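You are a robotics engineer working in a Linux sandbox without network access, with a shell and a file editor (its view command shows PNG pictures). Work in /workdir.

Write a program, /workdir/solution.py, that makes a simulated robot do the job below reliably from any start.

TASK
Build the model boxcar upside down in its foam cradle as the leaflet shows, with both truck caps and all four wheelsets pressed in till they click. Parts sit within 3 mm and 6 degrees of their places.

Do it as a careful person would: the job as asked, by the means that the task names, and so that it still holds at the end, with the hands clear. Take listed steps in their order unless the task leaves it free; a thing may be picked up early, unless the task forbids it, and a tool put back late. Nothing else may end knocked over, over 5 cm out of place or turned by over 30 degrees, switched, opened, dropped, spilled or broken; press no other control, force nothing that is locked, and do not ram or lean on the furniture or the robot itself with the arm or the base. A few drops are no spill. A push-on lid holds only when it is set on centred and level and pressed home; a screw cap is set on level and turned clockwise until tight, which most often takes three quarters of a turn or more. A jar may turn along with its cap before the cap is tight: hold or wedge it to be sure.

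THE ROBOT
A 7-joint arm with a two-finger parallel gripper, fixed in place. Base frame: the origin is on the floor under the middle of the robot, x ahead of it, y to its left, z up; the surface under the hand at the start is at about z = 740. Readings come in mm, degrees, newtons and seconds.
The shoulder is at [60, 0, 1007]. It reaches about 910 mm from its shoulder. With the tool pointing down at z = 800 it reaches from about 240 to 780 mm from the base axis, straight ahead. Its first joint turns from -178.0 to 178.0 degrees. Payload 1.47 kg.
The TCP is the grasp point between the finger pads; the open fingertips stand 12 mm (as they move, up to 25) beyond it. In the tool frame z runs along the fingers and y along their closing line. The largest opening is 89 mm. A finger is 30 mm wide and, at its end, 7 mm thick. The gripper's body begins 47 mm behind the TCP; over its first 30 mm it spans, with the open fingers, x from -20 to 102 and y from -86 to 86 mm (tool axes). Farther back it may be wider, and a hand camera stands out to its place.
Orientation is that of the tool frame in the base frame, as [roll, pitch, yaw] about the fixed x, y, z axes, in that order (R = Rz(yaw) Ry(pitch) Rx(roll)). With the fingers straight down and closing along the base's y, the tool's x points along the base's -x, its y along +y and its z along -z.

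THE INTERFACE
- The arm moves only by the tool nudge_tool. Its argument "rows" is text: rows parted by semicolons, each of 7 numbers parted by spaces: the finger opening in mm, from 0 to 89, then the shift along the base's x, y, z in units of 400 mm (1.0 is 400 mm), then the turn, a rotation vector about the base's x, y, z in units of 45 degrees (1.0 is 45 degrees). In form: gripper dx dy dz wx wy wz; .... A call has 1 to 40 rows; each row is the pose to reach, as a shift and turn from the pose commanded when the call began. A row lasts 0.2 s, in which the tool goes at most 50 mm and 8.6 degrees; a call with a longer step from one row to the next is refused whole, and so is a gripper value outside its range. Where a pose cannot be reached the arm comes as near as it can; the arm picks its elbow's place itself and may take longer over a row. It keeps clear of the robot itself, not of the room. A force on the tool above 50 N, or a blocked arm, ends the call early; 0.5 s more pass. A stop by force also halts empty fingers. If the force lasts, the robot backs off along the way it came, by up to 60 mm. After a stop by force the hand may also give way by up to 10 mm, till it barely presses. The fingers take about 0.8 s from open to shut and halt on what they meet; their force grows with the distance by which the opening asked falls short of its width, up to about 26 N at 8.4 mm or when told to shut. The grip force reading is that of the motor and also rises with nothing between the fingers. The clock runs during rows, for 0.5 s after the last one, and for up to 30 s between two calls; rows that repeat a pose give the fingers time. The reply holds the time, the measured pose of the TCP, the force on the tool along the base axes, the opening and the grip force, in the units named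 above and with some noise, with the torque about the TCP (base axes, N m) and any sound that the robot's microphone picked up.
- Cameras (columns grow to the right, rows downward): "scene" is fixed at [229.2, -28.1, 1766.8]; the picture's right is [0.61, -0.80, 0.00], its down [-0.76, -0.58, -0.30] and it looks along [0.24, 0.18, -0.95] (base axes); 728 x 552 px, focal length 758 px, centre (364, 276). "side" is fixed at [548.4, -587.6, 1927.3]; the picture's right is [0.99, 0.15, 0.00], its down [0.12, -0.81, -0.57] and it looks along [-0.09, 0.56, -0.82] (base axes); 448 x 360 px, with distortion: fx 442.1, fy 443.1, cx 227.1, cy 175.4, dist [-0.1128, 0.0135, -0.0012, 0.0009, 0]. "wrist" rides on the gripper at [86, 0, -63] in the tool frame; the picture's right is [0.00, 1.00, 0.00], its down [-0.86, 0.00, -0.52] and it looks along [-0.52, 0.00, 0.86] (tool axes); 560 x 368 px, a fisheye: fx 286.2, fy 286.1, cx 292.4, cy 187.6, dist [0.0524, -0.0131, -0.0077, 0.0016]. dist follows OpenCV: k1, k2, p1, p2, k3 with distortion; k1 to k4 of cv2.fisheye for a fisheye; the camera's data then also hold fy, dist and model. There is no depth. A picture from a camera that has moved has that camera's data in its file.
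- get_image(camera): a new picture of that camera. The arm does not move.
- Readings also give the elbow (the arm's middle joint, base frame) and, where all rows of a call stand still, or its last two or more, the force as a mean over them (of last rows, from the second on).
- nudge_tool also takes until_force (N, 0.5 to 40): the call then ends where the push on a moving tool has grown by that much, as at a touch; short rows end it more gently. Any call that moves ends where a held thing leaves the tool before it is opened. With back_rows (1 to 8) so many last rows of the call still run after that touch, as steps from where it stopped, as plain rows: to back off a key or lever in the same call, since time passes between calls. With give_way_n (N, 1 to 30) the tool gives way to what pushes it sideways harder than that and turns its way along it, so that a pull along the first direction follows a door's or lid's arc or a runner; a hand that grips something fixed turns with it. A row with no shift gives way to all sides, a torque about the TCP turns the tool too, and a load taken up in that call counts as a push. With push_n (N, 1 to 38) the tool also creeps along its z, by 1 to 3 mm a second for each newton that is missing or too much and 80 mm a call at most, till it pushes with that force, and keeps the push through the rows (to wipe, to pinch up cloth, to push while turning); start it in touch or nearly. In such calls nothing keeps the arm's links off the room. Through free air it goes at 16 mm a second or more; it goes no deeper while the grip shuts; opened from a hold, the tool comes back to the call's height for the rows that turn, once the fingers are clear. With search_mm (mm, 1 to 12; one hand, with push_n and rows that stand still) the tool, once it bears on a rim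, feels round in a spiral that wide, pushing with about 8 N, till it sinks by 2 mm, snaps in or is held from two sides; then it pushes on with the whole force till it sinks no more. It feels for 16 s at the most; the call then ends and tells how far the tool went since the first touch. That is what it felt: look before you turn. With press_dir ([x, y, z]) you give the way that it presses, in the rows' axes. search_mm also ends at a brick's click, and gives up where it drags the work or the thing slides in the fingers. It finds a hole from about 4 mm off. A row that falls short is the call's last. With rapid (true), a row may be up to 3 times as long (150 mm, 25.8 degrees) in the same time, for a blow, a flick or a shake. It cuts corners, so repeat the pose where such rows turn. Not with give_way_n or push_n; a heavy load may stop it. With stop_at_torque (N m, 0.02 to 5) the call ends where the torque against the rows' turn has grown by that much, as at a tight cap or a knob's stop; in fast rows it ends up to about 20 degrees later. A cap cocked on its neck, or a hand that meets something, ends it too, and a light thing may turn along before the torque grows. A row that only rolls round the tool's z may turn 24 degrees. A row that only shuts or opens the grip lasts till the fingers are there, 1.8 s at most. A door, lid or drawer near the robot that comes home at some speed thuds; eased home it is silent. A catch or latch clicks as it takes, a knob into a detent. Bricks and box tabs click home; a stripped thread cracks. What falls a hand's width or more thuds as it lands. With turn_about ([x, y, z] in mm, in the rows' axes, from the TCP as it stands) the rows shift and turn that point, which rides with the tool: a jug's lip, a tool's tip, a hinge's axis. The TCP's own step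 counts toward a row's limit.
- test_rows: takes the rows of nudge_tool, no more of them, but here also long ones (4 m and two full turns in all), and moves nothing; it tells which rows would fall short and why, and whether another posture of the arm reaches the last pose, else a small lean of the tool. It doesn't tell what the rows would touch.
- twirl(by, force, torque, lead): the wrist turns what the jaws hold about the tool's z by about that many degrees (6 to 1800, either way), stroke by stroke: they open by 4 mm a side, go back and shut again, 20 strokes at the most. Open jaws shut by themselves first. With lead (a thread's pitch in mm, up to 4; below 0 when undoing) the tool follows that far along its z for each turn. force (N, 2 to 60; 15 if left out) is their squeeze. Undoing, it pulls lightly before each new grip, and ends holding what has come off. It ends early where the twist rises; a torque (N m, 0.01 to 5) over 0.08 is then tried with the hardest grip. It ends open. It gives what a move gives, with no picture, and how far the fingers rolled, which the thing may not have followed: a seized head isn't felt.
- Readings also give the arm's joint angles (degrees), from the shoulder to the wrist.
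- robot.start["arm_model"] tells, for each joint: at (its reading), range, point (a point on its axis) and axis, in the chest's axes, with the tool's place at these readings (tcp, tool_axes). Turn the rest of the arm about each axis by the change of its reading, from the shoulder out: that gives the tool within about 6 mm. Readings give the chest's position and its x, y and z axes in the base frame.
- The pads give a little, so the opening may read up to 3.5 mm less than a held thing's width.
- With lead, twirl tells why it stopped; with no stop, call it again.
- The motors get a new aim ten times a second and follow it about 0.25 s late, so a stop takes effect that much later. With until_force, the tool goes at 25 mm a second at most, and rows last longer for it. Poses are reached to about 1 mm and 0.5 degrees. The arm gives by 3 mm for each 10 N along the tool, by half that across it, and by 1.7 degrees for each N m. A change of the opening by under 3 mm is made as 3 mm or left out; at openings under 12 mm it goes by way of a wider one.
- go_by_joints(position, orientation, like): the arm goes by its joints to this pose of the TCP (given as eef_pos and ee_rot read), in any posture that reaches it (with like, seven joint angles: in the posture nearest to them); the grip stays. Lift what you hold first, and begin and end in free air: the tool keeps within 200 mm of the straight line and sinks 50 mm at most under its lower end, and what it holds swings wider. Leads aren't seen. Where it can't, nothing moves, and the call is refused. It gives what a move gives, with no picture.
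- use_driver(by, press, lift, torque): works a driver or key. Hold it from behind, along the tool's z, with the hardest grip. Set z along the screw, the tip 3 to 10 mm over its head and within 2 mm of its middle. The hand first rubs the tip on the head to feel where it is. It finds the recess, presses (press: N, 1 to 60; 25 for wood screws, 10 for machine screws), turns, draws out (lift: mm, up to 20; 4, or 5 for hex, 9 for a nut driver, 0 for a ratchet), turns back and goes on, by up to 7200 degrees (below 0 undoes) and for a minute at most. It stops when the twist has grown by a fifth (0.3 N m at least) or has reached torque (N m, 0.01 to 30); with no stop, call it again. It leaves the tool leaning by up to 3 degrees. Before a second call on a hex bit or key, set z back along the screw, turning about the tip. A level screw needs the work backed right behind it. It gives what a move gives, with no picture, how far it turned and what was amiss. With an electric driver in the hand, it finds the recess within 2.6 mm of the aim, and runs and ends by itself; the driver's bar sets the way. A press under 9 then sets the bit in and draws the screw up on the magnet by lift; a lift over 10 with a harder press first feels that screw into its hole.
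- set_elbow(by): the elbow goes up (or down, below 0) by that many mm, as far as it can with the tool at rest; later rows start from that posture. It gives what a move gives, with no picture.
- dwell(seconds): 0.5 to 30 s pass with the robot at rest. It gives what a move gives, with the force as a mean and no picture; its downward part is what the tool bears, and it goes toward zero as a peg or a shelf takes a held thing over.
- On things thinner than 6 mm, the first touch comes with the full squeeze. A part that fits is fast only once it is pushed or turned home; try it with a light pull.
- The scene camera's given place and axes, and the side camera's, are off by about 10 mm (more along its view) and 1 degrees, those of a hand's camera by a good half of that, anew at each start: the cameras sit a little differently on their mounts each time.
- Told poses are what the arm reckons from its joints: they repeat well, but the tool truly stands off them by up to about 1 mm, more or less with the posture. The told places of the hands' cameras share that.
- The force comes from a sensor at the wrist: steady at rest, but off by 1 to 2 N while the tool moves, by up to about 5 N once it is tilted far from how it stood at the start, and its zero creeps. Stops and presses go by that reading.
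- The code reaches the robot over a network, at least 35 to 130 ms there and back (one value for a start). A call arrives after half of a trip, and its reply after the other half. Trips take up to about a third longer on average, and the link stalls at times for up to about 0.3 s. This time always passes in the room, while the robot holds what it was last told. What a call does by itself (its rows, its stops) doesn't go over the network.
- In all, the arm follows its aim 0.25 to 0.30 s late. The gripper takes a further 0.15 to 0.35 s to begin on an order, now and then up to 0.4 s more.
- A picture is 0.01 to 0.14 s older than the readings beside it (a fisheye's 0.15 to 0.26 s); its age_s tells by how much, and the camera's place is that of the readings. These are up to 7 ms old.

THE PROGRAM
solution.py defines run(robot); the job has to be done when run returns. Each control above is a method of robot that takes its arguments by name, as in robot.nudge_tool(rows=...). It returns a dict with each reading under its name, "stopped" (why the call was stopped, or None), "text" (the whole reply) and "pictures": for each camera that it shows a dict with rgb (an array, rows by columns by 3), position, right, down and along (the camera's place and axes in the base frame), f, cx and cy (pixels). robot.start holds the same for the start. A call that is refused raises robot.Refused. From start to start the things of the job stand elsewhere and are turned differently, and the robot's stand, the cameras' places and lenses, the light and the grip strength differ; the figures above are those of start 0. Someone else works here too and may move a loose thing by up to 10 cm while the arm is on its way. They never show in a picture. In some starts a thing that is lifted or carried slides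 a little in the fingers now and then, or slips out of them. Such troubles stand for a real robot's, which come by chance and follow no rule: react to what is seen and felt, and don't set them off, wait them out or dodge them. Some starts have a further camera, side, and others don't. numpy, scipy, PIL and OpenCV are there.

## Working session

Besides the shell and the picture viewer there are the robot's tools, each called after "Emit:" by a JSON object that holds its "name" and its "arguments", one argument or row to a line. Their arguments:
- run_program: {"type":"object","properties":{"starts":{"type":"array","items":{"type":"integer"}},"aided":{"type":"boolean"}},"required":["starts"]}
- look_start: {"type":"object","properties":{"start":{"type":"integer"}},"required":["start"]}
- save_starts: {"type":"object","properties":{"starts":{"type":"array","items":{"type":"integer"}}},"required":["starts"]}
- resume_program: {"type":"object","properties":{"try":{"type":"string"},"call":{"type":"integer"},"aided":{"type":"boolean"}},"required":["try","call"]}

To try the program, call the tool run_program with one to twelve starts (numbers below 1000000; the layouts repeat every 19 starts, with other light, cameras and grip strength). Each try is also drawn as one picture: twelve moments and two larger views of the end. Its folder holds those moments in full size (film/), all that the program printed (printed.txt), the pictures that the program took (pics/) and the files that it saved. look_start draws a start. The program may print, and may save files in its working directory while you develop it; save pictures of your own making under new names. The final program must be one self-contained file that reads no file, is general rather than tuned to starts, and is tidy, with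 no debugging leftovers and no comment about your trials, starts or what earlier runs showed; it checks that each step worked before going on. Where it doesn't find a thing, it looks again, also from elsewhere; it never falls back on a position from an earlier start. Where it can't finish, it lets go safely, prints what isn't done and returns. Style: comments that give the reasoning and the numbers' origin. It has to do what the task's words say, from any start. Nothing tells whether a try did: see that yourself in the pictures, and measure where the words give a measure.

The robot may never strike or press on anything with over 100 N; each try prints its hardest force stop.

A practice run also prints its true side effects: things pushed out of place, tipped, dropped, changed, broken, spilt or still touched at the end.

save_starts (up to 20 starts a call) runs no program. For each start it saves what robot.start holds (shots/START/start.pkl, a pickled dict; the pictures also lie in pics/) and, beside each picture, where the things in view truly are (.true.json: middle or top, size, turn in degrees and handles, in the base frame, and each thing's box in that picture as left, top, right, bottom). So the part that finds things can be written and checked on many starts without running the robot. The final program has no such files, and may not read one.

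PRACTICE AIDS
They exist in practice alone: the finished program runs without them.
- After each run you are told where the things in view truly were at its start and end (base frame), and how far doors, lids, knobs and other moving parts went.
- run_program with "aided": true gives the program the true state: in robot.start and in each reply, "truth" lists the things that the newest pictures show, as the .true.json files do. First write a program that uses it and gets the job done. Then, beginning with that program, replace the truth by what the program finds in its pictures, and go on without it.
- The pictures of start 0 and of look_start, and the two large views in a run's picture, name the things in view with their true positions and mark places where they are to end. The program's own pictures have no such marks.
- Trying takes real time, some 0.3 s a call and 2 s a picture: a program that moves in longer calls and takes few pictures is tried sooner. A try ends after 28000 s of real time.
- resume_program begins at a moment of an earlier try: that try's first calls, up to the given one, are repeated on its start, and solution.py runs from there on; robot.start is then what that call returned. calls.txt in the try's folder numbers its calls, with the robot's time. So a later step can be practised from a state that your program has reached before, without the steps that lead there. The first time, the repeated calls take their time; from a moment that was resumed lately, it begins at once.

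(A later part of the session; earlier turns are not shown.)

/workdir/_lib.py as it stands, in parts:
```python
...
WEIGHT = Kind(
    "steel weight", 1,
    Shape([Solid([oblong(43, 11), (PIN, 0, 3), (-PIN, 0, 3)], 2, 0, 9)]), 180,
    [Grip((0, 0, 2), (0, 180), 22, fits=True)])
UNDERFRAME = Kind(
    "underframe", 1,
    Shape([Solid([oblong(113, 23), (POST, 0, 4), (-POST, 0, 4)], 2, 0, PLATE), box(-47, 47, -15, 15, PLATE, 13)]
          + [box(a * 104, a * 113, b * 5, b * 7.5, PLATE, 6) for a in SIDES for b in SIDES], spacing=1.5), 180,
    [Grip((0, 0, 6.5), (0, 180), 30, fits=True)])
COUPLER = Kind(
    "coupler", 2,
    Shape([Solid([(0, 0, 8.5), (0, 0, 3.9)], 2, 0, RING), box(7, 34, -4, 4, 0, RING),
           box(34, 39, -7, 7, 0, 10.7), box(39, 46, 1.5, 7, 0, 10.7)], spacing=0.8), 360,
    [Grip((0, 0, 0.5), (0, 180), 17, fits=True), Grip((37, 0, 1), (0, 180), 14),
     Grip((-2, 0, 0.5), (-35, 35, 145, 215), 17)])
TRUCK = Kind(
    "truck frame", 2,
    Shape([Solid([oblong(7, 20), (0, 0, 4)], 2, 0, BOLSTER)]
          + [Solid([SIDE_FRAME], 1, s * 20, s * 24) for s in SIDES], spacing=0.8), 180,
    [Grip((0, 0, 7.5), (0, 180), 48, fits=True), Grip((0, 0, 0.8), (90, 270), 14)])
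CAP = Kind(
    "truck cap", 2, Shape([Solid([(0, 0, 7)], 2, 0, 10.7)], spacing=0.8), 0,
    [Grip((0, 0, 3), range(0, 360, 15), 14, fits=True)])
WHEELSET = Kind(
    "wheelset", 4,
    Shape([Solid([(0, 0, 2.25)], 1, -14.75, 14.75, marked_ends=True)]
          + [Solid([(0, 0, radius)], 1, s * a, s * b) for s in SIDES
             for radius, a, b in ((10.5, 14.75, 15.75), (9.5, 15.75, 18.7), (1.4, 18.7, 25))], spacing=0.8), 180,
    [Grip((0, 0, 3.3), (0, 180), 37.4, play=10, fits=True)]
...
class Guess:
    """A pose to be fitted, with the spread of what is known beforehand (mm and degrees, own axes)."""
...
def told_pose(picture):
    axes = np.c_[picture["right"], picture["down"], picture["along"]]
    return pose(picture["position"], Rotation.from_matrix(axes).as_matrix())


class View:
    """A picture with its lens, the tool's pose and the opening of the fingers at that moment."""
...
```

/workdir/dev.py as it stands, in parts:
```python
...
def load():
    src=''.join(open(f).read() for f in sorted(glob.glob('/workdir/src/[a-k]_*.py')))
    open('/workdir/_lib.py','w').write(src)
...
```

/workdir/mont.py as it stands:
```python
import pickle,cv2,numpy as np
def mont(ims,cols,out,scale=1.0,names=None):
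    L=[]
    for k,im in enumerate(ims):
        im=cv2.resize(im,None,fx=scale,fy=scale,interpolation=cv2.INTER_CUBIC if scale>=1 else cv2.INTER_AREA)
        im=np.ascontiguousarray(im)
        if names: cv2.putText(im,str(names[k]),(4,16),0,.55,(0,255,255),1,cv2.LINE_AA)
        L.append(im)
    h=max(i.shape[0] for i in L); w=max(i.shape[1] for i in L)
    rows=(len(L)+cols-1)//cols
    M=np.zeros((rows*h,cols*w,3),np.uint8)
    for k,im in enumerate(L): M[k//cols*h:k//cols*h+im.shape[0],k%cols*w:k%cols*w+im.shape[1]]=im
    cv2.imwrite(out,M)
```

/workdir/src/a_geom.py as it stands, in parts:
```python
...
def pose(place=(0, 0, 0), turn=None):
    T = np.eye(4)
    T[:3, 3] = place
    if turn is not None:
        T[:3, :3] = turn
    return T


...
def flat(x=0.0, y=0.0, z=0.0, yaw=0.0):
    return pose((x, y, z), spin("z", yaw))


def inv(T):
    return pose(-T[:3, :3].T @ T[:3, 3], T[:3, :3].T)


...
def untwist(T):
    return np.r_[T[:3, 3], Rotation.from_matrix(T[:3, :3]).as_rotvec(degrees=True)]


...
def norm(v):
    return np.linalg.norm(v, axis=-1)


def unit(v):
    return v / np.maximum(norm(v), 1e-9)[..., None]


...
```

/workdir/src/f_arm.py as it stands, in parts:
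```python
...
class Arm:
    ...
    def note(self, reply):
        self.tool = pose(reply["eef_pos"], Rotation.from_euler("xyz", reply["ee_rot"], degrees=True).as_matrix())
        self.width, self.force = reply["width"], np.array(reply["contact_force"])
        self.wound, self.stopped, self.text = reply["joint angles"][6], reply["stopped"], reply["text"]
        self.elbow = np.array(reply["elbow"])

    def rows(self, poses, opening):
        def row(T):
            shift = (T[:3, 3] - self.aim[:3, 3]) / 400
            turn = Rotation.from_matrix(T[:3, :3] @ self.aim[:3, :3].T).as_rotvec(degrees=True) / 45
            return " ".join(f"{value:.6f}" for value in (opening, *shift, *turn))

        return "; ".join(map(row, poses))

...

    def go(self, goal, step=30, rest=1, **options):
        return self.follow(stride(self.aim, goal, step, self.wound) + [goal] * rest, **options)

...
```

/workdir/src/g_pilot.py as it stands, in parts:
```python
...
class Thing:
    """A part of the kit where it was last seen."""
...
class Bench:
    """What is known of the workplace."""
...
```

Emit:
{"name": "run_program", "arguments": {
  "starts": [20,21,22,24,27,28,31,32,34,35],
  "aided": true
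}}

```text
start 20: the program ran to its end; ended at 45 s after 36 calls; force stops 0; side effects: none; picture: runs/007_start20/film.png
truly, at the start (base frame, mm): steel weight middle [318.0, 576.0, 744.0], turned -127.0 degrees; underframe middle [291.0, 287.0, 746.0], turned 162.0 degrees; knuckle coupler middle [69.0, 479.0, 745.0], turned 9.0 degrees; truck frame middle [567.0, 172.0, 748.0], turned 101.0 degrees; knuckle coupler middle [193.0, 568.0, 745.0], turned 155.0 degrees; truck frame middle [431.0, 74.0, 748.0], turned 124.0 degrees; truck cap middle [84.0, 424.0, 745.0], turned -176.0 degrees; wheelset middle [380.0, 136.0, 750.0], turned 16.0 degrees; wheelset middle [543.0, -9.0, 750.0], turned 58.0 degrees; truck cap middle [116.0, 626.0, 745.0], turned -66.0 degrees; wheelset middle [620.0, 54.0, 750.0], turned -150.0 degrees; wheelset middle [517.0, 222.0, 750.0], turned 131.0 degrees; wheelset holder middle [488.0, 120.0, 743.0], turned -45.0 degrees; stone abutment middle [647.0, -10.0, 770.0], turned -45.0 degrees; boxcar body middle [389.0, 375.0, 785.0], turned -45.0 degrees; track signal middle [626.0, -81.0, 781.0], turned -135.0 degrees
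truly, at the end (base frame, mm): steel weight middle [318.0, 576.0, 744.0], turned -127.0 degrees; underframe middle [291.0, 287.0, 746.0], turned 162.0 degrees; knuckle coupler middle [69.0, 479.0, 745.0], turned 9.0 degrees; truck frame middle [567.0, 172.0, 748.0], turned 101.0 degrees; knuckle coupler middle [193.0, 568.0, 745.0], turned 155.0 degrees; truck frame middle [431.0, 74.0, 748.0], turned 124.0 degrees; truck cap middle [84.0, 424.0, 745.0], turned -176.0 degrees; wheelset middle [380.0, 136.0, 750.0], turned 16.0 degrees; wheelset middle [543.0, -9.0, 750.0], turned 58.0 degrees; truck cap middle [116.0, 626.0, 745.0], turned -66.0 degrees; wheelset middle [620.0, 54.0, 750.0], turned -150.0 degrees; wheelset middle [517.0, 222.0, 750.0], turned 131.0 degrees; tall stone pier middle [739.0, 96.0, 790.0], turned -45.0 degrees; medium stone pier middle [689.0, 46.0, 782.0], turned -45.0 degrees; stone abutment middle [647.0, -10.0, 770.0], turned -45.0 degrees; wheelset holder middle [488.0, 120.0, 743.0], turned -45.0 degrees
cpu 2 calls 36 pics 9

start 21: the program ran to its end; ended at 47 s after 47 calls; force stops 0; side effects: none; picture: runs/007_start21/film.png
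truly, at the start (base frame, mm): steel weight middle [343.0, 503.0, 744.0], turned 165.0 degrees; underframe middle [276.0, 288.0, 746.0], turned -50.0 degrees; knuckle coupler middle [270.0, 466.0, 745.0], turned -154.0 degrees; truck frame middle [762.0, 106.0, 748.0], turned 103.0 degrees; knuckle coupler middle [171.0, 419.0, 745.0], turned -136.0 degrees; truck frame middle [748.0, -17.0, 748.0], turned 86.0 degrees; truck cap middle [183.0, 284.0, 745.0], turned 168.0 degrees; wheelset middle [508.0, 19.0, 752.0], turned 90.0 degrees; wheelset middle [454.0, 60.0, 750.0], turned -149.0 degrees; truck cap middle [128.0, 358.0, 745.0], turned -30.0 degrees; wheelset middle [514.0, -56.0, 752.0], turned -31.0 degrees; wheelset middle [601.0, 17.0, 750.0], turned -169.0 degrees; boxcar body middle [460.0, 233.0, 785.0], turned -45.0 degrees; boxcar leaflet middle [574.0, 306.0, 885.0], turned -47.0 degrees; wheelset holder middle [570.0, -52.0, 743.0], turned -47.0 degrees
truly, at the end (base frame, mm): steel weight middle [343.0, 503.0, 744.0], turned 165.0 degrees; underframe middle [276.0, 288.0, 746.0], turned -50.0 degrees; knuckle coupler middle [270.0, 466.0, 745.0], turned -154.0 degrees; truck frame middle [762.0, 106.0, 748.0], turned 103.0 degrees; knuckle coupler middle [171.0, 419.0, 745.0], turned -136.0 degrees; truck frame middle [748.0, -17.0, 748.0], turned 86.0 degrees; truck cap middle [183.0, 284.0, 745.0], turned 168.0 degrees; wheelset middle [508.0, 19.0, 752.0], turned 90.0 degrees; wheelset middle [454.0, 60.0, 750.0], turned -149.0 degrees; truck cap middle [128.0, 358.0, 745.0], turned -30.0 degrees; wheelset middle [514.0, -56.0, 752.0], turned -31.0 degrees; wheelset middle [601.0, 17.0, 750.0], turned -169.0 degrees; tall stone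 pier middle [810.0, -46.0, 790.0], turned -45.0 degrees; medium stone pier middle [760.0, -95.0, 782.0], turned -45.0 degrees; stone abutment middle [718.0, -152.0, 770.0], turned -45.0 degrees; wheelset holder middle [570.0, -52.0, 743.0], turned -47.0 degrees
cpu 2 calls 47 pics 9

start 22: the program ran to its end; ended at 43 s after 33 calls; force stops 0; side effects: none; picture: runs/007_start22/film.png
truly, at the start (base frame, mm): steel weight middle [416.0, 544.0, 744.0], turned -109.0 degrees; underframe middle [422.0, 193.0, 746.0], turned 138.0 degrees; knuckle coupler middle [317.0, 438.0, 745.0], turned 170.0 degrees; truck frame middle [557.0, 177.0, 748.0], turned 132.0 degrees; knuckle coupler middle [434.0, 295.0, 745.0], turned 97.0 degrees; truck frame middle [739.0, 75.0, 748.0], turned -105.0 degrees; truck cap middle [194.0, 471.0, 745.0], turned 114.0 degrees; wheelset middle [655.0, -80.0, 750.0], turned 140.0 degrees; wheelset middle [786.0, 197.0, 750.0], turned -39.0 degrees; truck cap middle [392.0, 455.0, 745.0], turned -31.0 degrees; wheelset middle [745.0, -36.0, 750.0], turned 68.0 degrees; wheelset middle [880.0, 111.0, 750.0], turned 32.0 degrees; boxcar leaflet middle [627.0, 396.0, 885.0], turned -45.0 degrees; boxcar body middle [530.0, 304.0, 785.0], turned -45.0 degrees; hinge middle [218.0, 764.0, 1101.0], turned -37.0 degrees
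truly, at the end (base frame, mm): steel weight middle [416.0, 544.0, 744.0], turned -109.0 degrees; underframe middle [422.0, 193.0, 746.0], turned 138.0 degrees; knuckle coupler middle [317.0, 438.0, 745.0], turned 170.0 degrees; truck frame middle [557.0, 177.0, 748.0], turned 132.0 degrees; knuckle coupler middle [434.0, 295.0, 745.0], turned 97.0 degrees; truck frame middle [739.0, 75.0, 748.0], turned -105.0 degrees; truck cap middle [194.0, 471.0, 745.0], turned 114.0 degrees; wheelset middle [655.0, -80.0, 750.0], turned 140.0 degrees; wheelset middle [786.0, 197.0, 750.0], turned -39.0 degrees; truck cap middle [392.0, 455.0, 745.0], turned -31.0 degrees; wheelset middle [745.0, -36.0, 750.0], turned 68.0 degrees; wheelset middle [880.0, 111.0, 750.0], turned 32.0 degrees; tall stone pier middle [880.0, 25.0, 790.0], turned -45.0 degrees; medium stone pier middle [831.0, -25.0, 782.0], turned -45.0 degrees; stone abutment middle [788.0, -81.0, 770.0], turned -45.0 degrees; wheelset holder middle [629.0, 50.0, 743.0], turned -45.0 degrees
cpu 1 calls 33 pics 9

start 24: the program ran to its end; ended at 46 s after 47 calls; force stops 0; side effects: none; picture: runs/007_start24/film.png
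truly, at the start (base frame, mm): steel weight middle [597.0, 409.0, 744.0], turned -87.0 degrees; underframe middle [372.0, 210.0, 746.0], turned 78.0 degrees; knuckle coupler middle [425.0, 54.0, 745.0], turned 131.0 degrees; truck frame middle [635.0, -291.0, 748.0], turned 101.0 degrees; knuckle coupler middle [457.0, 135.0, 745.0], turned -121.0 degrees; truck frame middle [534.0, -162.0, 748.0], turned 113.0 degrees; truck cap middle [419.0, 368.0, 745.0], turned -22.0 degrees; wheelset middle [421.0, -154.0, 752.0], turned -102.0 degrees; wheelset middle [368.0, -64.0, 750.0], turned 39.0 degrees; truck cap middle [405.0, 430.0, 745.0], turned 174.0 degrees; wheelset middle [519.0, -283.0, 750.0], turned 98.0 degrees; wheelset middle [668.0, -201.0, 750.0], turned 44.0 degrees; boxcar body middle [540.0, 90.0, 785.0], turned -90.0 degrees; boxcar leaflet middle [664.0, 62.0, 885.0], turned -89.0 degrees
truly, at the end (base frame, mm): steel weight middle [597.0, 409.0, 744.0], turned -87.0 degrees; underframe middle [372.0, 210.0, 746.0], turned 78.0 degrees; knuckle coupler middle [425.0, 54.0, 745.0], turned 131.0 degrees; truck frame middle [635.0, -291.0, 748.0], turned 101.0 degrees; knuckle coupler middle [457.0, 135.0, 745.0], turned -121.0 degrees; truck frame middle [534.0, -162.0, 748.0], turned 113.0 degrees; truck cap middle [419.0, 368.0, 745.0], turned -22.0 degrees; wheelset middle [421.0, -154.0, 752.0], turned -102.0 degrees; wheelset middle [368.0, -64.0, 750.0], turned 39.0 degrees; truck cap middle [405.0, 430.0, 745.0], turned 174.0 degrees; wheelset middle [519.0, -283.0, 750.0], turned 98.0 degrees; wheelset middle [668.0, -201.0, 750.0], turned 44.0 degrees; tall stone pier middle [590.0, -355.0, 790.0], turned -90.0 degrees; medium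 stone pier middle [520.0, -355.0, 782.0], turned -90.0 degrees; stone abutment middle [450.0, -365.0, 770.0], turned -90.0 degrees; wheelset holder middle [438.0, -157.0, 743.0], turned -89.0 degrees
cpu 2 calls 47 pics 9

start 27: the program crashed; ended at 6 s after 46 calls; force stops 0; side effects: none; picture: runs/007_start27/film.png
truly, at the start (base frame, mm): steel weight middle [297.0, 341.0, 744.0], turned -129.0 degrees; underframe middle [326.0, 132.0, 746.0], turned -34.0 degrees; knuckle coupler middle [186.0, 295.0, 745.0], turned 41.0 degrees; truck frame middle [603.0, 83.0, 748.0], turned -61.0 degrees; knuckle coupler middle [361.0, 346.0, 745.0], turned -132.0 degrees; truck frame middle [757.0, 146.0, 748.0], turned -142.0 degrees; truck cap middle [453.0, 137.0, 745.0], turned 109.0 degrees; wheelset middle [626.0, -151.0, 750.0], turned 58.0 degrees; wheelset middle [498.0, 94.0, 750.0], turned -70.0 degrees; truck cap middle [168.0, 344.0, 745.0], turned -175.0 degrees; wheelset middle [723.0, -12.0, 750.0], turned -89.0 degrees; wheelset middle [675.0, -15.0, 751.0], turned 68.0 degrees; wheelset holder middle [559.0, -21.0, 743.0], turned -45.0 degrees
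truly, at the end (base frame, mm): steel weight middle [297.0, 341.0, 744.0], turned -129.0 degrees; underframe middle [326.0, 132.0, 746.0], turned -34.0 degrees; knuckle coupler middle [186.0, 295.0, 745.0], turned 41.0 degrees; truck frame middle [603.0, 83.0, 748.0], turned -61.0 degrees; knuckle coupler middle [361.0, 346.0, 745.0], turned -132.0 degrees; truck frame middle [757.0, 146.0, 748.0], turned -142.0 degrees; truck cap middle [453.0, 137.0, 745.0], turned 109.0 degrees; wheelset middle [626.0, -151.0, 750.0], turned 58.0 degrees; wheelset middle [498.0, 94.0, 750.0], turned -70.0 degrees; truck cap middle [168.0, 344.0, 745.0], turned -175.0 degrees; wheelset middle [723.0, -12.0, 750.0], turned -89.0 degrees; wheelset middle [675.0, -15.0, 751.0], turned 68.0 degrees; wheelset holder middle [559.0, -21.0, 743.0], turned -45.0 degrees
cpu 1 calls 46 pics 0
Traceback (most recent call last):
  File "solution.py", line 938, in run
    _run(r)
    ~~~~^^^
  File "solution.py", line 896, in run
    seen = body_in(view, bench.body)
  File "solution.py", line 863, in body_in
    T, score = red_oblong([view], near[2, 3])
               ~~~~~~~~~~^^^^^^^^^^^^^^^^^^^^
  File "solution.py", line 848, in red_oblong
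    red = sum(np.multiply(*plan_view(view, redness(view), points)) for view in views)
  File "solution.py", line 848, in <genexpr>
    red = sum(np.multiply(*plan_view(view, redness(view), points)) for view in views)
                                           ~~~~~~~^^^^^^
  File "solution.py", line 839, in redness
    r, g = view.rgb[..., 0] + 10, view.rgb[..., 1] + 10
           ^^^^^^^^
AttributeError: 'NoneType' object has no attribute 'rgb'

start 28: the program ran to its end; ended at 45 s after 45 calls; force stops 0; side effects: none; picture: runs/007_start28/film.png
truly, at the start (base frame, mm): steel weight middle [215.0, 385.0, 744.0], turned 35.0 degrees; underframe middle [351.0, 184.0, 746.0], turned -46.0 degrees; knuckle coupler middle [295.0, 339.0, 745.0], turned 67.0 degrees; truck frame middle [475.0, 50.0, 748.0], turned 149.0 degrees; knuckle coupler middle [247.0, 497.0, 745.0], turned 60.0 degrees; truck frame middle [709.0, 16.0, 748.0], turned -18.0 degrees; truck cap middle [341.0, 598.0, 745.0], turned 36.0 degrees; wheelset middle [601.0, 153.0, 750.0], turned 27.0 degrees; wheelset middle [768.0, 214.0, 750.0], turned -90.0 degrees; truck cap middle [187.0, 580.0, 745.0], turned -123.0 degrees; wheelset middle [455.0, 170.0, 752.0], turned -163.0 degrees; wheelset middle [559.0, -37.0, 750.0], turned 42.0 degrees; boxcar leaflet middle [554.0, 398.0, 885.0], turned -44.0 degrees; boxcar body middle [460.0, 304.0, 785.0], turned -45.0 degrees
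truly, at the end (base frame, mm): steel weight middle [215.0, 385.0, 744.0], turned 35.0 degrees; underframe middle [351.0, 184.0, 746.0], turned -46.0 degrees; knuckle coupler middle [295.0, 339.0, 745.0], turned 67.0 degrees; truck frame middle [475.0, 50.0, 748.0], turned 149.0 degrees; knuckle coupler middle [247.0, 497.0, 745.0], turned 60.0 degrees; truck frame middle [709.0, 16.0, 748.0], turned -18.0 degrees; truck cap middle [341.0, 598.0, 745.0], turned 36.0 degrees; wheelset middle [601.0, 153.0, 750.0], turned 27.0 degrees; wheelset middle [768.0, 214.0, 750.0], turned -90.0 degrees; truck cap middle [187.0, 580.0, 745.0], turned -123.0 degrees; wheelset middle [455.0, 170.0, 752.0], turned -163.0 degrees; wheelset middle [559.0, -37.0, 750.0], turned 42.0 degrees; tall stone pier middle [810.0, 25.0, 790.0], turned -45.0 degrees; medium stone pier middle [760.0, -25.0, 782.0], turned -45.0 degrees; stone abutment middle [718.0, -81.0, 770.0], turned -45.0 degrees; wheelset holder middle [518.0, 119.0, 743.0], turned -45.0 degrees
cpu 2 calls 45 pics 9

start 31: the program ran to its end; ended at 49 s after 79 calls; force stops 0; side effects: none; picture: runs/007_start31/film.png
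truly, at the start (base frame, mm): steel weight middle [417.0, 11.0, 744.0], turned -123.0 degrees; underframe middle [353.0, -168.0, 746.0], turned -92.0 degrees; knuckle coupler middle [312.0, -2.0, 745.0], turned -37.0 degrees; truck frame middle [456.0, -396.0, 748.0], turned 81.0 degrees; knuckle coupler middle [259.0, -61.0, 745.0], turned -90.0 degrees; truck frame middle [438.0, -497.0, 748.0], turned 27.0 degrees; truck cap middle [540.0, 67.0, 745.0], turned -95.0 degrees; wheelset middle [339.0, -340.0, 750.0], turned 91.0 degrees; wheelset middle [560.0, -524.0, 750.0], turned -45.0 degrees; truck cap middle [345.0, 145.0, 745.0], turned 165.0 degrees; wheelset middle [281.0, -212.0, 750.0], turned -74.0 degrees; wheelset middle [286.0, -595.0, 750.0], turned 102.0 degrees; wheelset holder middle [330.0, -460.0, 743.0], turned -90.0 degrees; boxcar body middle [440.0, -210.0, 785.0], turned -90.0 degrees; stone abutment middle [350.0, -665.0, 770.0], turned -90.0 degrees; medium stone pier middle [420.0, -655.0, 782.0], turned -90.0 degrees
truly, at the end (base frame, mm): steel weight middle [417.0, 11.0, 744.0], turned -123.0 degrees; underframe middle [353.0, -168.0, 746.0], turned -92.0 degrees; knuckle coupler middle [312.0, -2.0, 745.0], turned -37.0 degrees; truck frame middle [456.0, -396.0, 748.0], turned 81.0 degrees; knuckle coupler middle [259.0, -61.0, 745.0], turned -90.0 degrees; truck frame middle [438.0, -497.0, 748.0], turned 27.0 degrees; truck cap middle [540.0, 67.0, 745.0], turned -95.0 degrees; wheelset middle [339.0, -340.0, 750.0], turned 91.0 degrees; wheelset middle [560.0, -524.0, 750.0], turned -45.0 degrees; truck cap middle [345.0, 145.0, 745.0], turned 165.0 degrees; wheelset middle [281.0, -212.0, 750.0], turned -74.0 degrees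; wheelset middle [286.0, -595.0, 750.0], turned 102.0 degrees; tall stone pier middle [490.0, -655.0, 790.0], turned -90.0 degrees; medium stone pier middle [420.0, -655.0, 782.0], turned -90.0 degrees; stone abutment middle [350.0, -665.0, 770.0], turned -90.0 degrees; wheelset holder middle [330.0, -460.0, 743.0], turned -90.0 degrees
cpu 2 calls 79 pics 9

start 32: the program ran to its end; ended at 44 s after 45 calls; force stops 0; side effects: none; picture: runs/007_start32/film.png
truly, at the start (base frame, mm): steel weight middle [161.0, 480.0, 744.0], turned 58.0 degrees; underframe middle [301.0, 279.0, 746.0], turned -35.0 degrees; knuckle coupler middle [341.0, 345.0, 745.0], turned 122.0 degrees; truck frame middle [745.0, 206.0, 748.0], turned 105.0 degrees; knuckle coupler middle [82.0, 492.0, 745.0], turned -76.0 degrees; truck frame middle [628.0, 233.0, 748.0], turned 134.0 degrees; truck cap middle [191.0, 389.0, 745.0], turned -39.0 degrees; wheelset middle [455.0, 71.0, 750.0], turned 48.0 degrees; wheelset middle [539.0, 211.0, 750.0], turned -19.0 degrees; truck cap middle [208.0, 703.0, 745.0], turned -19.0 degrees; wheelset middle [596.0, 20.0, 750.0], turned -48.0 degrees; wheelset middle [647.0, 64.0, 750.0], turned -61.0 degrees; boxcar leaflet middle [489.0, 475.0, 885.0], turned -45.0 degrees; boxcar body middle [389.0, 375.0, 785.0], turned -45.0 degrees; wheelset holder middle [488.0, 120.0, 743.0], turned -45.0 degrees
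truly, at the end (base frame, mm): steel weight middle [161.0, 480.0, 744.0], turned 58.0 degrees; underframe middle [301.0, 279.0, 746.0], turned -35.0 degrees; knuckle coupler middle [341.0, 345.0, 745.0], turned 122.0 degrees; truck frame middle [745.0, 206.0, 748.0], turned 105.0 degrees; knuckle coupler middle [82.0, 492.0, 745.0], turned -76.0 degrees; truck frame middle [628.0, 233.0, 748.0], turned 134.0 degrees; truck cap middle [191.0, 389.0, 745.0], turned -39.0 degrees; wheelset middle [455.0, 71.0, 750.0], turned 48.0 degrees; wheelset middle [539.0, 211.0, 750.0], turned -19.0 degrees; truck cap middle [208.0, 703.0, 745.0], turned -19.0 degrees; wheelset middle [596.0, 20.0, 750.0], turned -48.0 degrees; wheelset middle [647.0, 64.0, 750.0], turned -61.0 degrees; tall stone pier middle [739.0, 96.0, 790.0], turned -45.0 degrees; medium stone pier middle [689.0, 46.0, 782.0], turned -45.0 degrees; stone abutment middle [647.0, -10.0, 770.0], turned -45.0 degrees; wheelset holder middle [488.0, 120.0, 743.0], turned -45.0 degrees
cpu 2 calls 45 pics 9

start 34: the program ran to its end; ended at 48 s after 37 calls; force stops 0; side effects: none; picture: runs/007_start34/film.png
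truly, at the start (base frame, mm): steel weight middle [570.0, 407.0, 744.0], turned 17.0 degrees; underframe middle [425.0, 79.0, 746.0], turned -77.0 degrees; knuckle coupler middle [378.0, 410.0, 745.0], turned -1.0 degrees; truck frame middle [651.0, -243.0, 748.0], turned -1.0 degrees; knuckle coupler middle [385.0, 333.0, 745.0], turned 139.0 degrees; truck frame middle [601.0, -155.0, 748.0], turned 155.0 degrees; truck cap middle [459.0, 444.0, 745.0], turned 33.0 degrees; wheelset middle [506.0, -227.0, 750.0], turned 88.0 degrees; wheelset middle [378.0, -111.0, 750.0], turned -163.0 degrees; truck cap middle [401.0, 267.0, 745.0], turned 133.0 degrees; wheelset middle [512.0, -137.0, 750.0], turned 66.0 degrees; wheelset middle [392.0, -241.0, 750.0], turned -147.0 degrees; boxcar body middle [540.0, 90.0, 785.0], turned -90.0 degrees; boxcar leaflet middle [668.0, 120.0, 885.0], turned -90.0 degrees; wheelset holder middle [430.0, -160.0, 743.0], turned -90.0 degrees
truly, at the end (base frame, mm): steel weight middle [570.0, 407.0, 744.0], turned 17.0 degrees; underframe middle [425.0, 79.0, 746.0], turned -77.0 degrees; knuckle coupler middle [378.0, 410.0, 745.0], turned -1.0 degrees; truck frame middle [651.0, -243.0, 748.0], turned -1.0 degrees; knuckle coupler middle [385.0, 333.0, 745.0], turned 139.0 degrees; truck frame middle [601.0, -155.0, 748.0], turned 155.0 degrees; truck cap middle [459.0, 444.0, 745.0], turned 33.0 degrees; wheelset middle [506.0, -227.0, 750.0], turned 88.0 degrees; wheelset middle [378.0, -111.0, 750.0], turned -163.0 degrees; truck cap middle [401.0, 267.0, 745.0], turned 133.0 degrees; wheelset middle [512.0, -137.0, 750.0], turned 66.0 degrees; wheelset middle [392.0, -241.0, 750.0], turned -147.0 degrees; tall stone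 pier middle [590.0, -355.0, 790.0], turned -90.0 degrees; medium stone pier middle [520.0, -355.0, 782.0], turned -90.0 degrees; stone abutment middle [450.0, -365.0, 770.0], turned -90.0 degrees; wheelset holder middle [430.0, -160.0, 743.0], turned -90.0 degrees
cpu 1 calls 37 pics 9

start 35: the program ran to its end; ended at 46 s after 38 calls; force stops 0; side effects: none; picture: runs/007_start35/film.png
truly, at the start (base frame, mm): steel weight middle [388.0, 266.0, 744.0], turned -167.0 degrees; underframe middle [480.0, 103.0, 746.0], turned -39.0 degrees; knuckle coupler middle [324.0, 402.0, 745.0], turned 80.0 degrees; truck frame middle [728.0, 29.0, 748.0], turned -66.0 degrees; knuckle coupler middle [358.0, 520.0, 745.0], turned 86.0 degrees; truck frame middle [860.0, 71.0, 748.0], turned -90.0 degrees; truck cap middle [217.0, 336.0, 745.0], turned 172.0 degrees; wheelset middle [619.0, -77.0, 750.0], turned -135.0 degrees; wheelset middle [717.0, -201.0, 750.0], turned -20.0 degrees; truck cap middle [449.0, 220.0, 745.0], turned 151.0 degrees; wheelset middle [790.0, -90.0, 750.0], turned 139.0 degrees; wheelset middle [764.0, -156.0, 750.0], turned -97.0 degrees; boxcar body middle [566.0, 198.0, 785.0], turned -45.0 degrees; wheelset holder middle [665.0, -57.0, 743.0], turned -45.0 degrees; boxcar leaflet middle [670.0, 277.0, 885.0], turned -46.0 degrees
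truly, at the end (base frame, mm): steel weight middle [388.0, 266.0, 744.0], turned -167.0 degrees; underframe middle [480.0, 103.0, 746.0], turned -39.0 degrees; knuckle coupler middle [324.0, 402.0, 745.0], turned 80.0 degrees; truck frame middle [728.0, 29.0, 748.0], turned -66.0 degrees; knuckle coupler middle [358.0, 520.0, 745.0], turned 86.0 degrees; truck frame middle [860.0, 71.0, 748.0], turned -90.0 degrees; truck cap middle [217.0, 336.0, 745.0], turned 172.0 degrees; wheelset middle [619.0, -77.0, 750.0], turned -135.0 degrees; wheelset middle [717.0, -201.0, 750.0], turned -20.0 degrees; truck cap middle [449.0, 220.0, 745.0], turned 151.0 degrees; wheelset middle [790.0, -90.0, 750.0], turned 139.0 degrees; wheelset middle [764.0, -156.0, 750.0], turned -97.0 degrees; tall stone pier middle [916.0, -81.0, 790.0], turned -45.0 degrees; medium stone pier middle [866.0, -131.0, 782.0], turned -45.0 degrees; wheelset holder middle [665.0, -57.0, 743.0], turned -45.0 degrees; stone abutment middle [824.0, -187.0, 770.0], turned -45.0 degrees
cpu 2 calls 38 pics 9
```

```bash
cd /workdir; grep -h "touch\|body\|None\|False" runs/007_*/dev.txt | cut -c1-150
```

```text
touch True 804.0413601349978 0.0 [-0.2 -0.6  0.6]
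body [388.79 374.62 804.04] -45.47909293997913 0.8482063578450839 mount [ 3.14  1.73 -0.59  0.85  0.57  0.07] [ 84.92   2.5  -65.4 ] [array([ 0.15,  0
touch True 803.8413601349978 0.0 [-0.2  0.   0.2]
body [460.2  233.04 803.84] -44.785479923901775 0.9120164068232958 mount [ 4.29  1.25 -1.24 -0.51  0.58  0.11] [ 85.87   3.95 -65.51] [array([-0.26,  
touch True 804.2413601349979 0.0 [0.  0.2 0.2]
body [529.94 303.99 804.24] -45.050085288467024 0.8933894591013165 mount [-6.29 -2.7  17.65  0.67  0.82  0.16] [ 79.9   -6.49 -47.09] [array([ 0.31, -
touch True 803.6413601349979 0.0 [-0.5 -0.1  0.4]
body [539.44  89.6  803.64] -90.21002014142071 0.8739446526921855 mount [-2.99 -5.75 -1.27  0.02  0.34  0.19] [ 92.18  -2.98 -61.62] [array([ 0.14, -0
touch True 803.6413601349979 0.0 [0.  0.1 0.3]
body [459.19 304.11 803.64] -45.256752087186634 0.9173382007411238 mount [ 4.85 -1.85 -5.21 -0.78  0.   -0.09] [ 90.37   5.34 -67.21] [array([ 0.2 , -
touch True 803.5413601349978 0.0 [-0.1  0.2  0.6]
body [ 439.28 -209.76  803.54] -89.7826172743124 0.9235203591734172 mount [-6.19  3.63  8.89  0.19 -0.03  0.04] [ 78.6   -6.73 -57.76] [array([ 0.01, 
touch True 803.3413601349978 0.0 [ 0.  -0.2  0.5]
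body [387.57 374.94 803.34] -44.85448295487813 0.9020066394107479 mount [-2.12 -0.25 10.55  0.14  0.34  0.11] [ 81.57  -2.22 -54.69] [array([ 0.06,  0
touch True 803.8413601349978 0.0 [0.  0.1 0.4]
body [540.65  89.89 803.84] -90.53873063109836 0.8478443948803193 mount [-2.7   3.34  1.04  0.17 -0.25 -0.11] [ 82.41  -2.25 -64.44] [array([ 0.41,  0
touch True 803.4413601349978 0.0 [ 0.  -0.2  0.5]
body [565.65 198.58 803.44] -44.18782769913872 0.8996226548727819 mount [ 5.47 -5.92 -6.1  -0.17  0.15  0.06] [ 94.63   5.67 -65.56] [array([ 0.02,  0
```

```bash
cd /workdir; python - <<'E'
from dev import *
for s in (27,31,21,24):
    L=pickle.load(open(f'runs/007_start{s}/log.pkl','rb'))
    print(s,L['start']['eef_pos'],L['start']['joint angles'])
    last=None;n=0
    for k,(name,kw,r) in enumerate(L['log']):
        if name=='test_rows' and 'short' in r['text']:
            n+=1
            if n<3 or n%12==0: print('  ',k,len(kw['rows'].split(';')),r['text'][18:260])
        elif name=='set_elbow': print('  ',k,'elbow',r['elbow'],r['joint angles'])
        elif name=='nudge_tool' and s==31: print('  ',k,r['eef_pos'],r['joint angles'])
E
```

```text
27 [366.3, -99.6, 1080.9] [-105.7, -64.7, 45.3, 121.8, 42.7, 108.3, 113.7]
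   0 elbow [30.1, 151.8, 1261.0] [-67.9, -39.4, 34.1, 125.3, 20.9, 89.1, 139.2]
   1 17 row 14, 15, 16, 17 (row 14: the arm would meet the robot's body; short by 6.0 mm and 121.0 degrees; another posture of the arm reaches the last pose)
   2 17 row 14, 15, 16, 17 (row 14: the arm would meet the robot's body; short by 6.0 mm and 121.0 degrees; another posture of the arm reaches the last pose)
   12 elbow [-33.9, 43.0, 1286.1] [-22.8, -30.4, 3.5, 126.4, 1.8, 83.9, 159.9]
   13 17 row 14, 15, 16, 17 (row 14: the arm would meet the robot's body; short by 7.0 mm and 125.0 degrees; another posture of the arm reaches the last pose)
   25 19 row 14, 15, 16, 17, 18, 19 (row 14: the arm would meet the robot's body; short by 5.0 mm and 111.0 degrees; another posture of the arm reaches the last pose)
   37 29 row 26, 27, 28, 29 (row 26: joint 2, 7 at its end (1 is at the shoulder); short by 5.0 mm and 142.0 degrees; another posture of the arm reaches the last pose)
31 [287.3, -398.4, 1033.5] [-58.9, -3.9, -1.3, 110.3, -0.1, 73.6, 119.9]
   0 27 row 26, 27 (row 26: joint 7 at its end (1 is at the shoulder); short by 2.0 mm and 85.0 degrees; another posture of the arm reaches the last pose)
   1 27 row 26, 27 (row 26: joint 7 at its end (1 is at the shoulder); short by 2.0 mm and 85.0 degrees; another posture of the arm reaches the last pose)
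   11 27 row 26, 27 (row 26: joint 2, 7 at its end (1 is at the shoulder); short by 3.0 mm and 92.0 degrees; another posture of the arm reaches the last pose)
   23 16 row 14, 15, 16 (row 14: joint 1, 7 at its end (1 is at the shoulder); short by 3.0 mm and 72.0 degrees; another posture of the arm reaches the last pose)
   34 [388.4, -171.4, 974.5] [-24.0, -34.5, -3.0, 153.4, -4.2, 41.2, 5.7]
   37 [440.2, -158.8, 904.7] [-42.7, -10.5, 27.7, 140.7, -20.8, 45.2, 88.8]
   41 28 row 28 (row 28: joint 7 at its end (1 is at the shoulder); short by 1.0 mm and 6.0 degrees; another posture of the arm reaches the last pose)
   51 [411.3, -269.7, 905.2] [-38.6, 3.2, -7.7, 124.3, 22.7, 60.3, -119.3]
   52 [411.3, -269.6, 905.2] [-38.6, 3.2, -7.7, 124.3, 22.6, 60.3, -119.3]
   55 [440.2, -209.0, 843.1] [-28.8, 4.1, -0.1, 134.5, 0.2, 41.4, -119.4]
   56 [440.0, -209.9, 828.0] [-28.8, 6.0, -0.2, 135.2, 0.2, 38.9, -119.5]
   57 [439.7, -209.7, 858.6] [-28.7, 2.2, -0.3, 133.8, 0.2, 43.9, -119.5]
   58 [439.8, -209.7, 858.4] [-28.7, 2.3, -0.2, 133.8, 0.2, 44.0, -119.5]
   60 [474.5, 47.4, 928.8] [-14.7, -18.8, 18.4, 147.4, 25.6, 35.3, -45.7]
   63 [284.7, 36.7, 928.0] [-11.3, -76.4, 11.8, 176.1, 25.6, 65.7, -44.9]
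   66 [274.8, -153.9, 928.2] [-21.2, -51.5, -28.4, 163.7, -3.9, 57.6, -69.4]
   68 elbow [-136.0, 48.8, 1224.9] [-21.2, -51.6, -28.4, 163.8, -3.9, 57.6, -69.4]
   70 [277.0, -352.9, 928.5] [-1.9, -14.2, -63.3, 131.9, 9.0, 56.4, -99.7]
   73 [287.7, -552.8, 928.1] [-38.9, 42.7, -54.4, 79.5, 51.3, 87.3, -127.5]
   75 elbow [147.2, -179.9, 1227.0] [-58.6, 32.7, -22.3, 81.3, 31.8, 77.4, -118.3]
   77 [466.5, -536.3, 928.7] [-41.9, 35.9, -22.3, 79.5, 35.2, 60.4, -75.5]
21 [375.6, 111.6, 1041.7] [70.4, -38.3, -37.9, 130.1, -22.6, 82.4, -137.9]
   0 elbow [-13.0, -65.8, 1288.0] [35.4, -29.1, -12.7, 131.2, -6.2, 77.4, -154.4]
   7 28 row 27, 28 (row 27: joint 7 at its end (1 is at the shoulder); short by 0.0 mm and 23.0 degrees; another posture of the arm reaches the last pose)
   8 28 row 27, 28 (row 27: joint 7 at its end (1 is at the shoulder); short by 0.0 mm and 23.0 degrees; another posture of the arm reaches the last pose)
   33 elbow [-55.9, -132.0, 1246.9] [54.0, -45.8, 17.8, 167.6, 24.4, 39.2, -23.0]
   40 elbow [22.1, -42.0, 1299.0] [21.7, -18.8, -28.2, 144.9, 14.6, 49.3, -90.1]
24 [369.5, 152.1, 1103.4] [65.5, -30.1, -28.5, 118.5, -13.8, 88.5, -139.3]
   0 elbow [21.1, -86.0, 1289.1] [54.5, -27.7, -21.0, 118.7, -9.6, 87.4, -143.8]
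   8 28 row 27, 28 (row 27: joint 7 at its end (1 is at the shoulder); short by 1.0 mm and 46.0 degrees; another posture of the arm reaches the last pose)
   9 28 row 27, 28 (row 27: joint 7 at its end (1 is at the shoulder); short by 1.0 mm and 46.0 degrees; another posture of the arm reaches the last pose)
   40 elbow [-102.0, -5.0, 1257.1] [-3.3, -42.7, -15.9, 164.9, 5.3, 42.6, -49.7]
```

```bash
cd /workdir; python - <<'E'
s=open('src/f_arm.py').read()
a=s.index("    def rows(self, poses, opening):"); b=s.index("    def go(self")
s=s[:a]+'''    def rows(self, poses):
        rows, last = [], np.zeros(3)
        for T in poses:
            turn = Rotation.from_matrix(T[:3, :3] @ self.aim[:3, :3].T).as_rotvec(degrees=True)
            # Past half a turn the rotation vector has to run on, not flip over.
            last = min(turn, turn - 360 * unit(turn), key=lambda vector: norm(vector - last))
            values = (self.opening, *(T[:3, 3] - self.aim[:3, 3]) / 400, *last / 45)
            rows.append(" ".join(f"{value:.6f}" for value in values))
        return "; ".join(rows)

    def can_follow(self, poses):
        every = len(poses) // 40 + 1
        return "would fall short" not in self.robot.test_rows(rows=self.rows(poses[::-every][::-1]))["text"]

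    def follow(self, poses, **options):
        """Runs through the poses, a row each, and tells whether nothing ended that early."""
        for k in range(0, len(poses), 36):
            some = poses[k:k + 36]
            self.note(self.robot.nudge_tool(rows=self.rows(some), **options))
            self.aim = some[-1]
            miss = untwist(inv(self.aim) @ self.tool)
            if self.stopped or norm(miss[:3]) > 2.5 or norm(miss[3:]) > 2:
                self.aim = self.tool
                return False
        return True

'''+s[b:]
open('src/f_arm.py','w').write(s)
E
cat >> dev.py <<'E'
NAMES={'steel weight':WEIGHT,'underframe':UNDERFRAME,'knuckle coupler':COUPLER,'truck frame':TRUCK,'truck cap':CAP,'wheelset':WHEELSET}
def true_things(truth):
    out=[]
    for t in (truth['things'] if isinstance(truth,dict) else truth):
        k=NAMES.get(t['name'])
        if k: 
            T=flat(*t['centre'],t['yaw'])@pose(-k.middle); out.append(Thing(k,T))
    return out
def logviews(path):
    L=pickle.load(open(path+'/log.pkl','rb')); N=L['note']
    mount=Guess(N['mount'],[.01]*6); V=[]; w=L['start']['width']
    for k,(name,kw,r) in enumerate(L['log']):
        w=r.get('width',w)
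        if name=='get_image' and kw['camera']=='wrist':
            p=r['pictures']['wrist']; v=View(p,told_pose(p)@inv(N['told']),mount,w); v.truth=r.get('truth'); v.call=k+1; V.append(v)
    return L,Bench(N['body']),V
def bgr(v,gamma=1): return np.clip(255*(v.rgb/255)**gamma,0,255).astype('uint8')[:,:,::-1].copy()
E
python - <<'E'
from dev import *
ims=[]
for s in (21,28,35):
    L,b,V=logviews(f'runs/007_start{s}')
    ims+=[bgr(v) for v in V[3:]]
print(V[3].truth[:2])
mont(ims,4,'v/a.png',.85)
E
```

```text
[{'name': 'steel weight', 'centre': [388.0, 266.0, 744.0], 'size': [86.0, 22.0, 9.0], 'yaw': -167.0, 'tilt': 0, 'foot_top_z': [740.0, 749.0]}, {'name': 'underframe', 'centre': [480.0, 103.0, 746.0], 'size': [226.0, 46.0, 13.0], 'yaw': -39.0, 'tilt': 0, 'foot_top_z': [740.0, 753.0]}]
```

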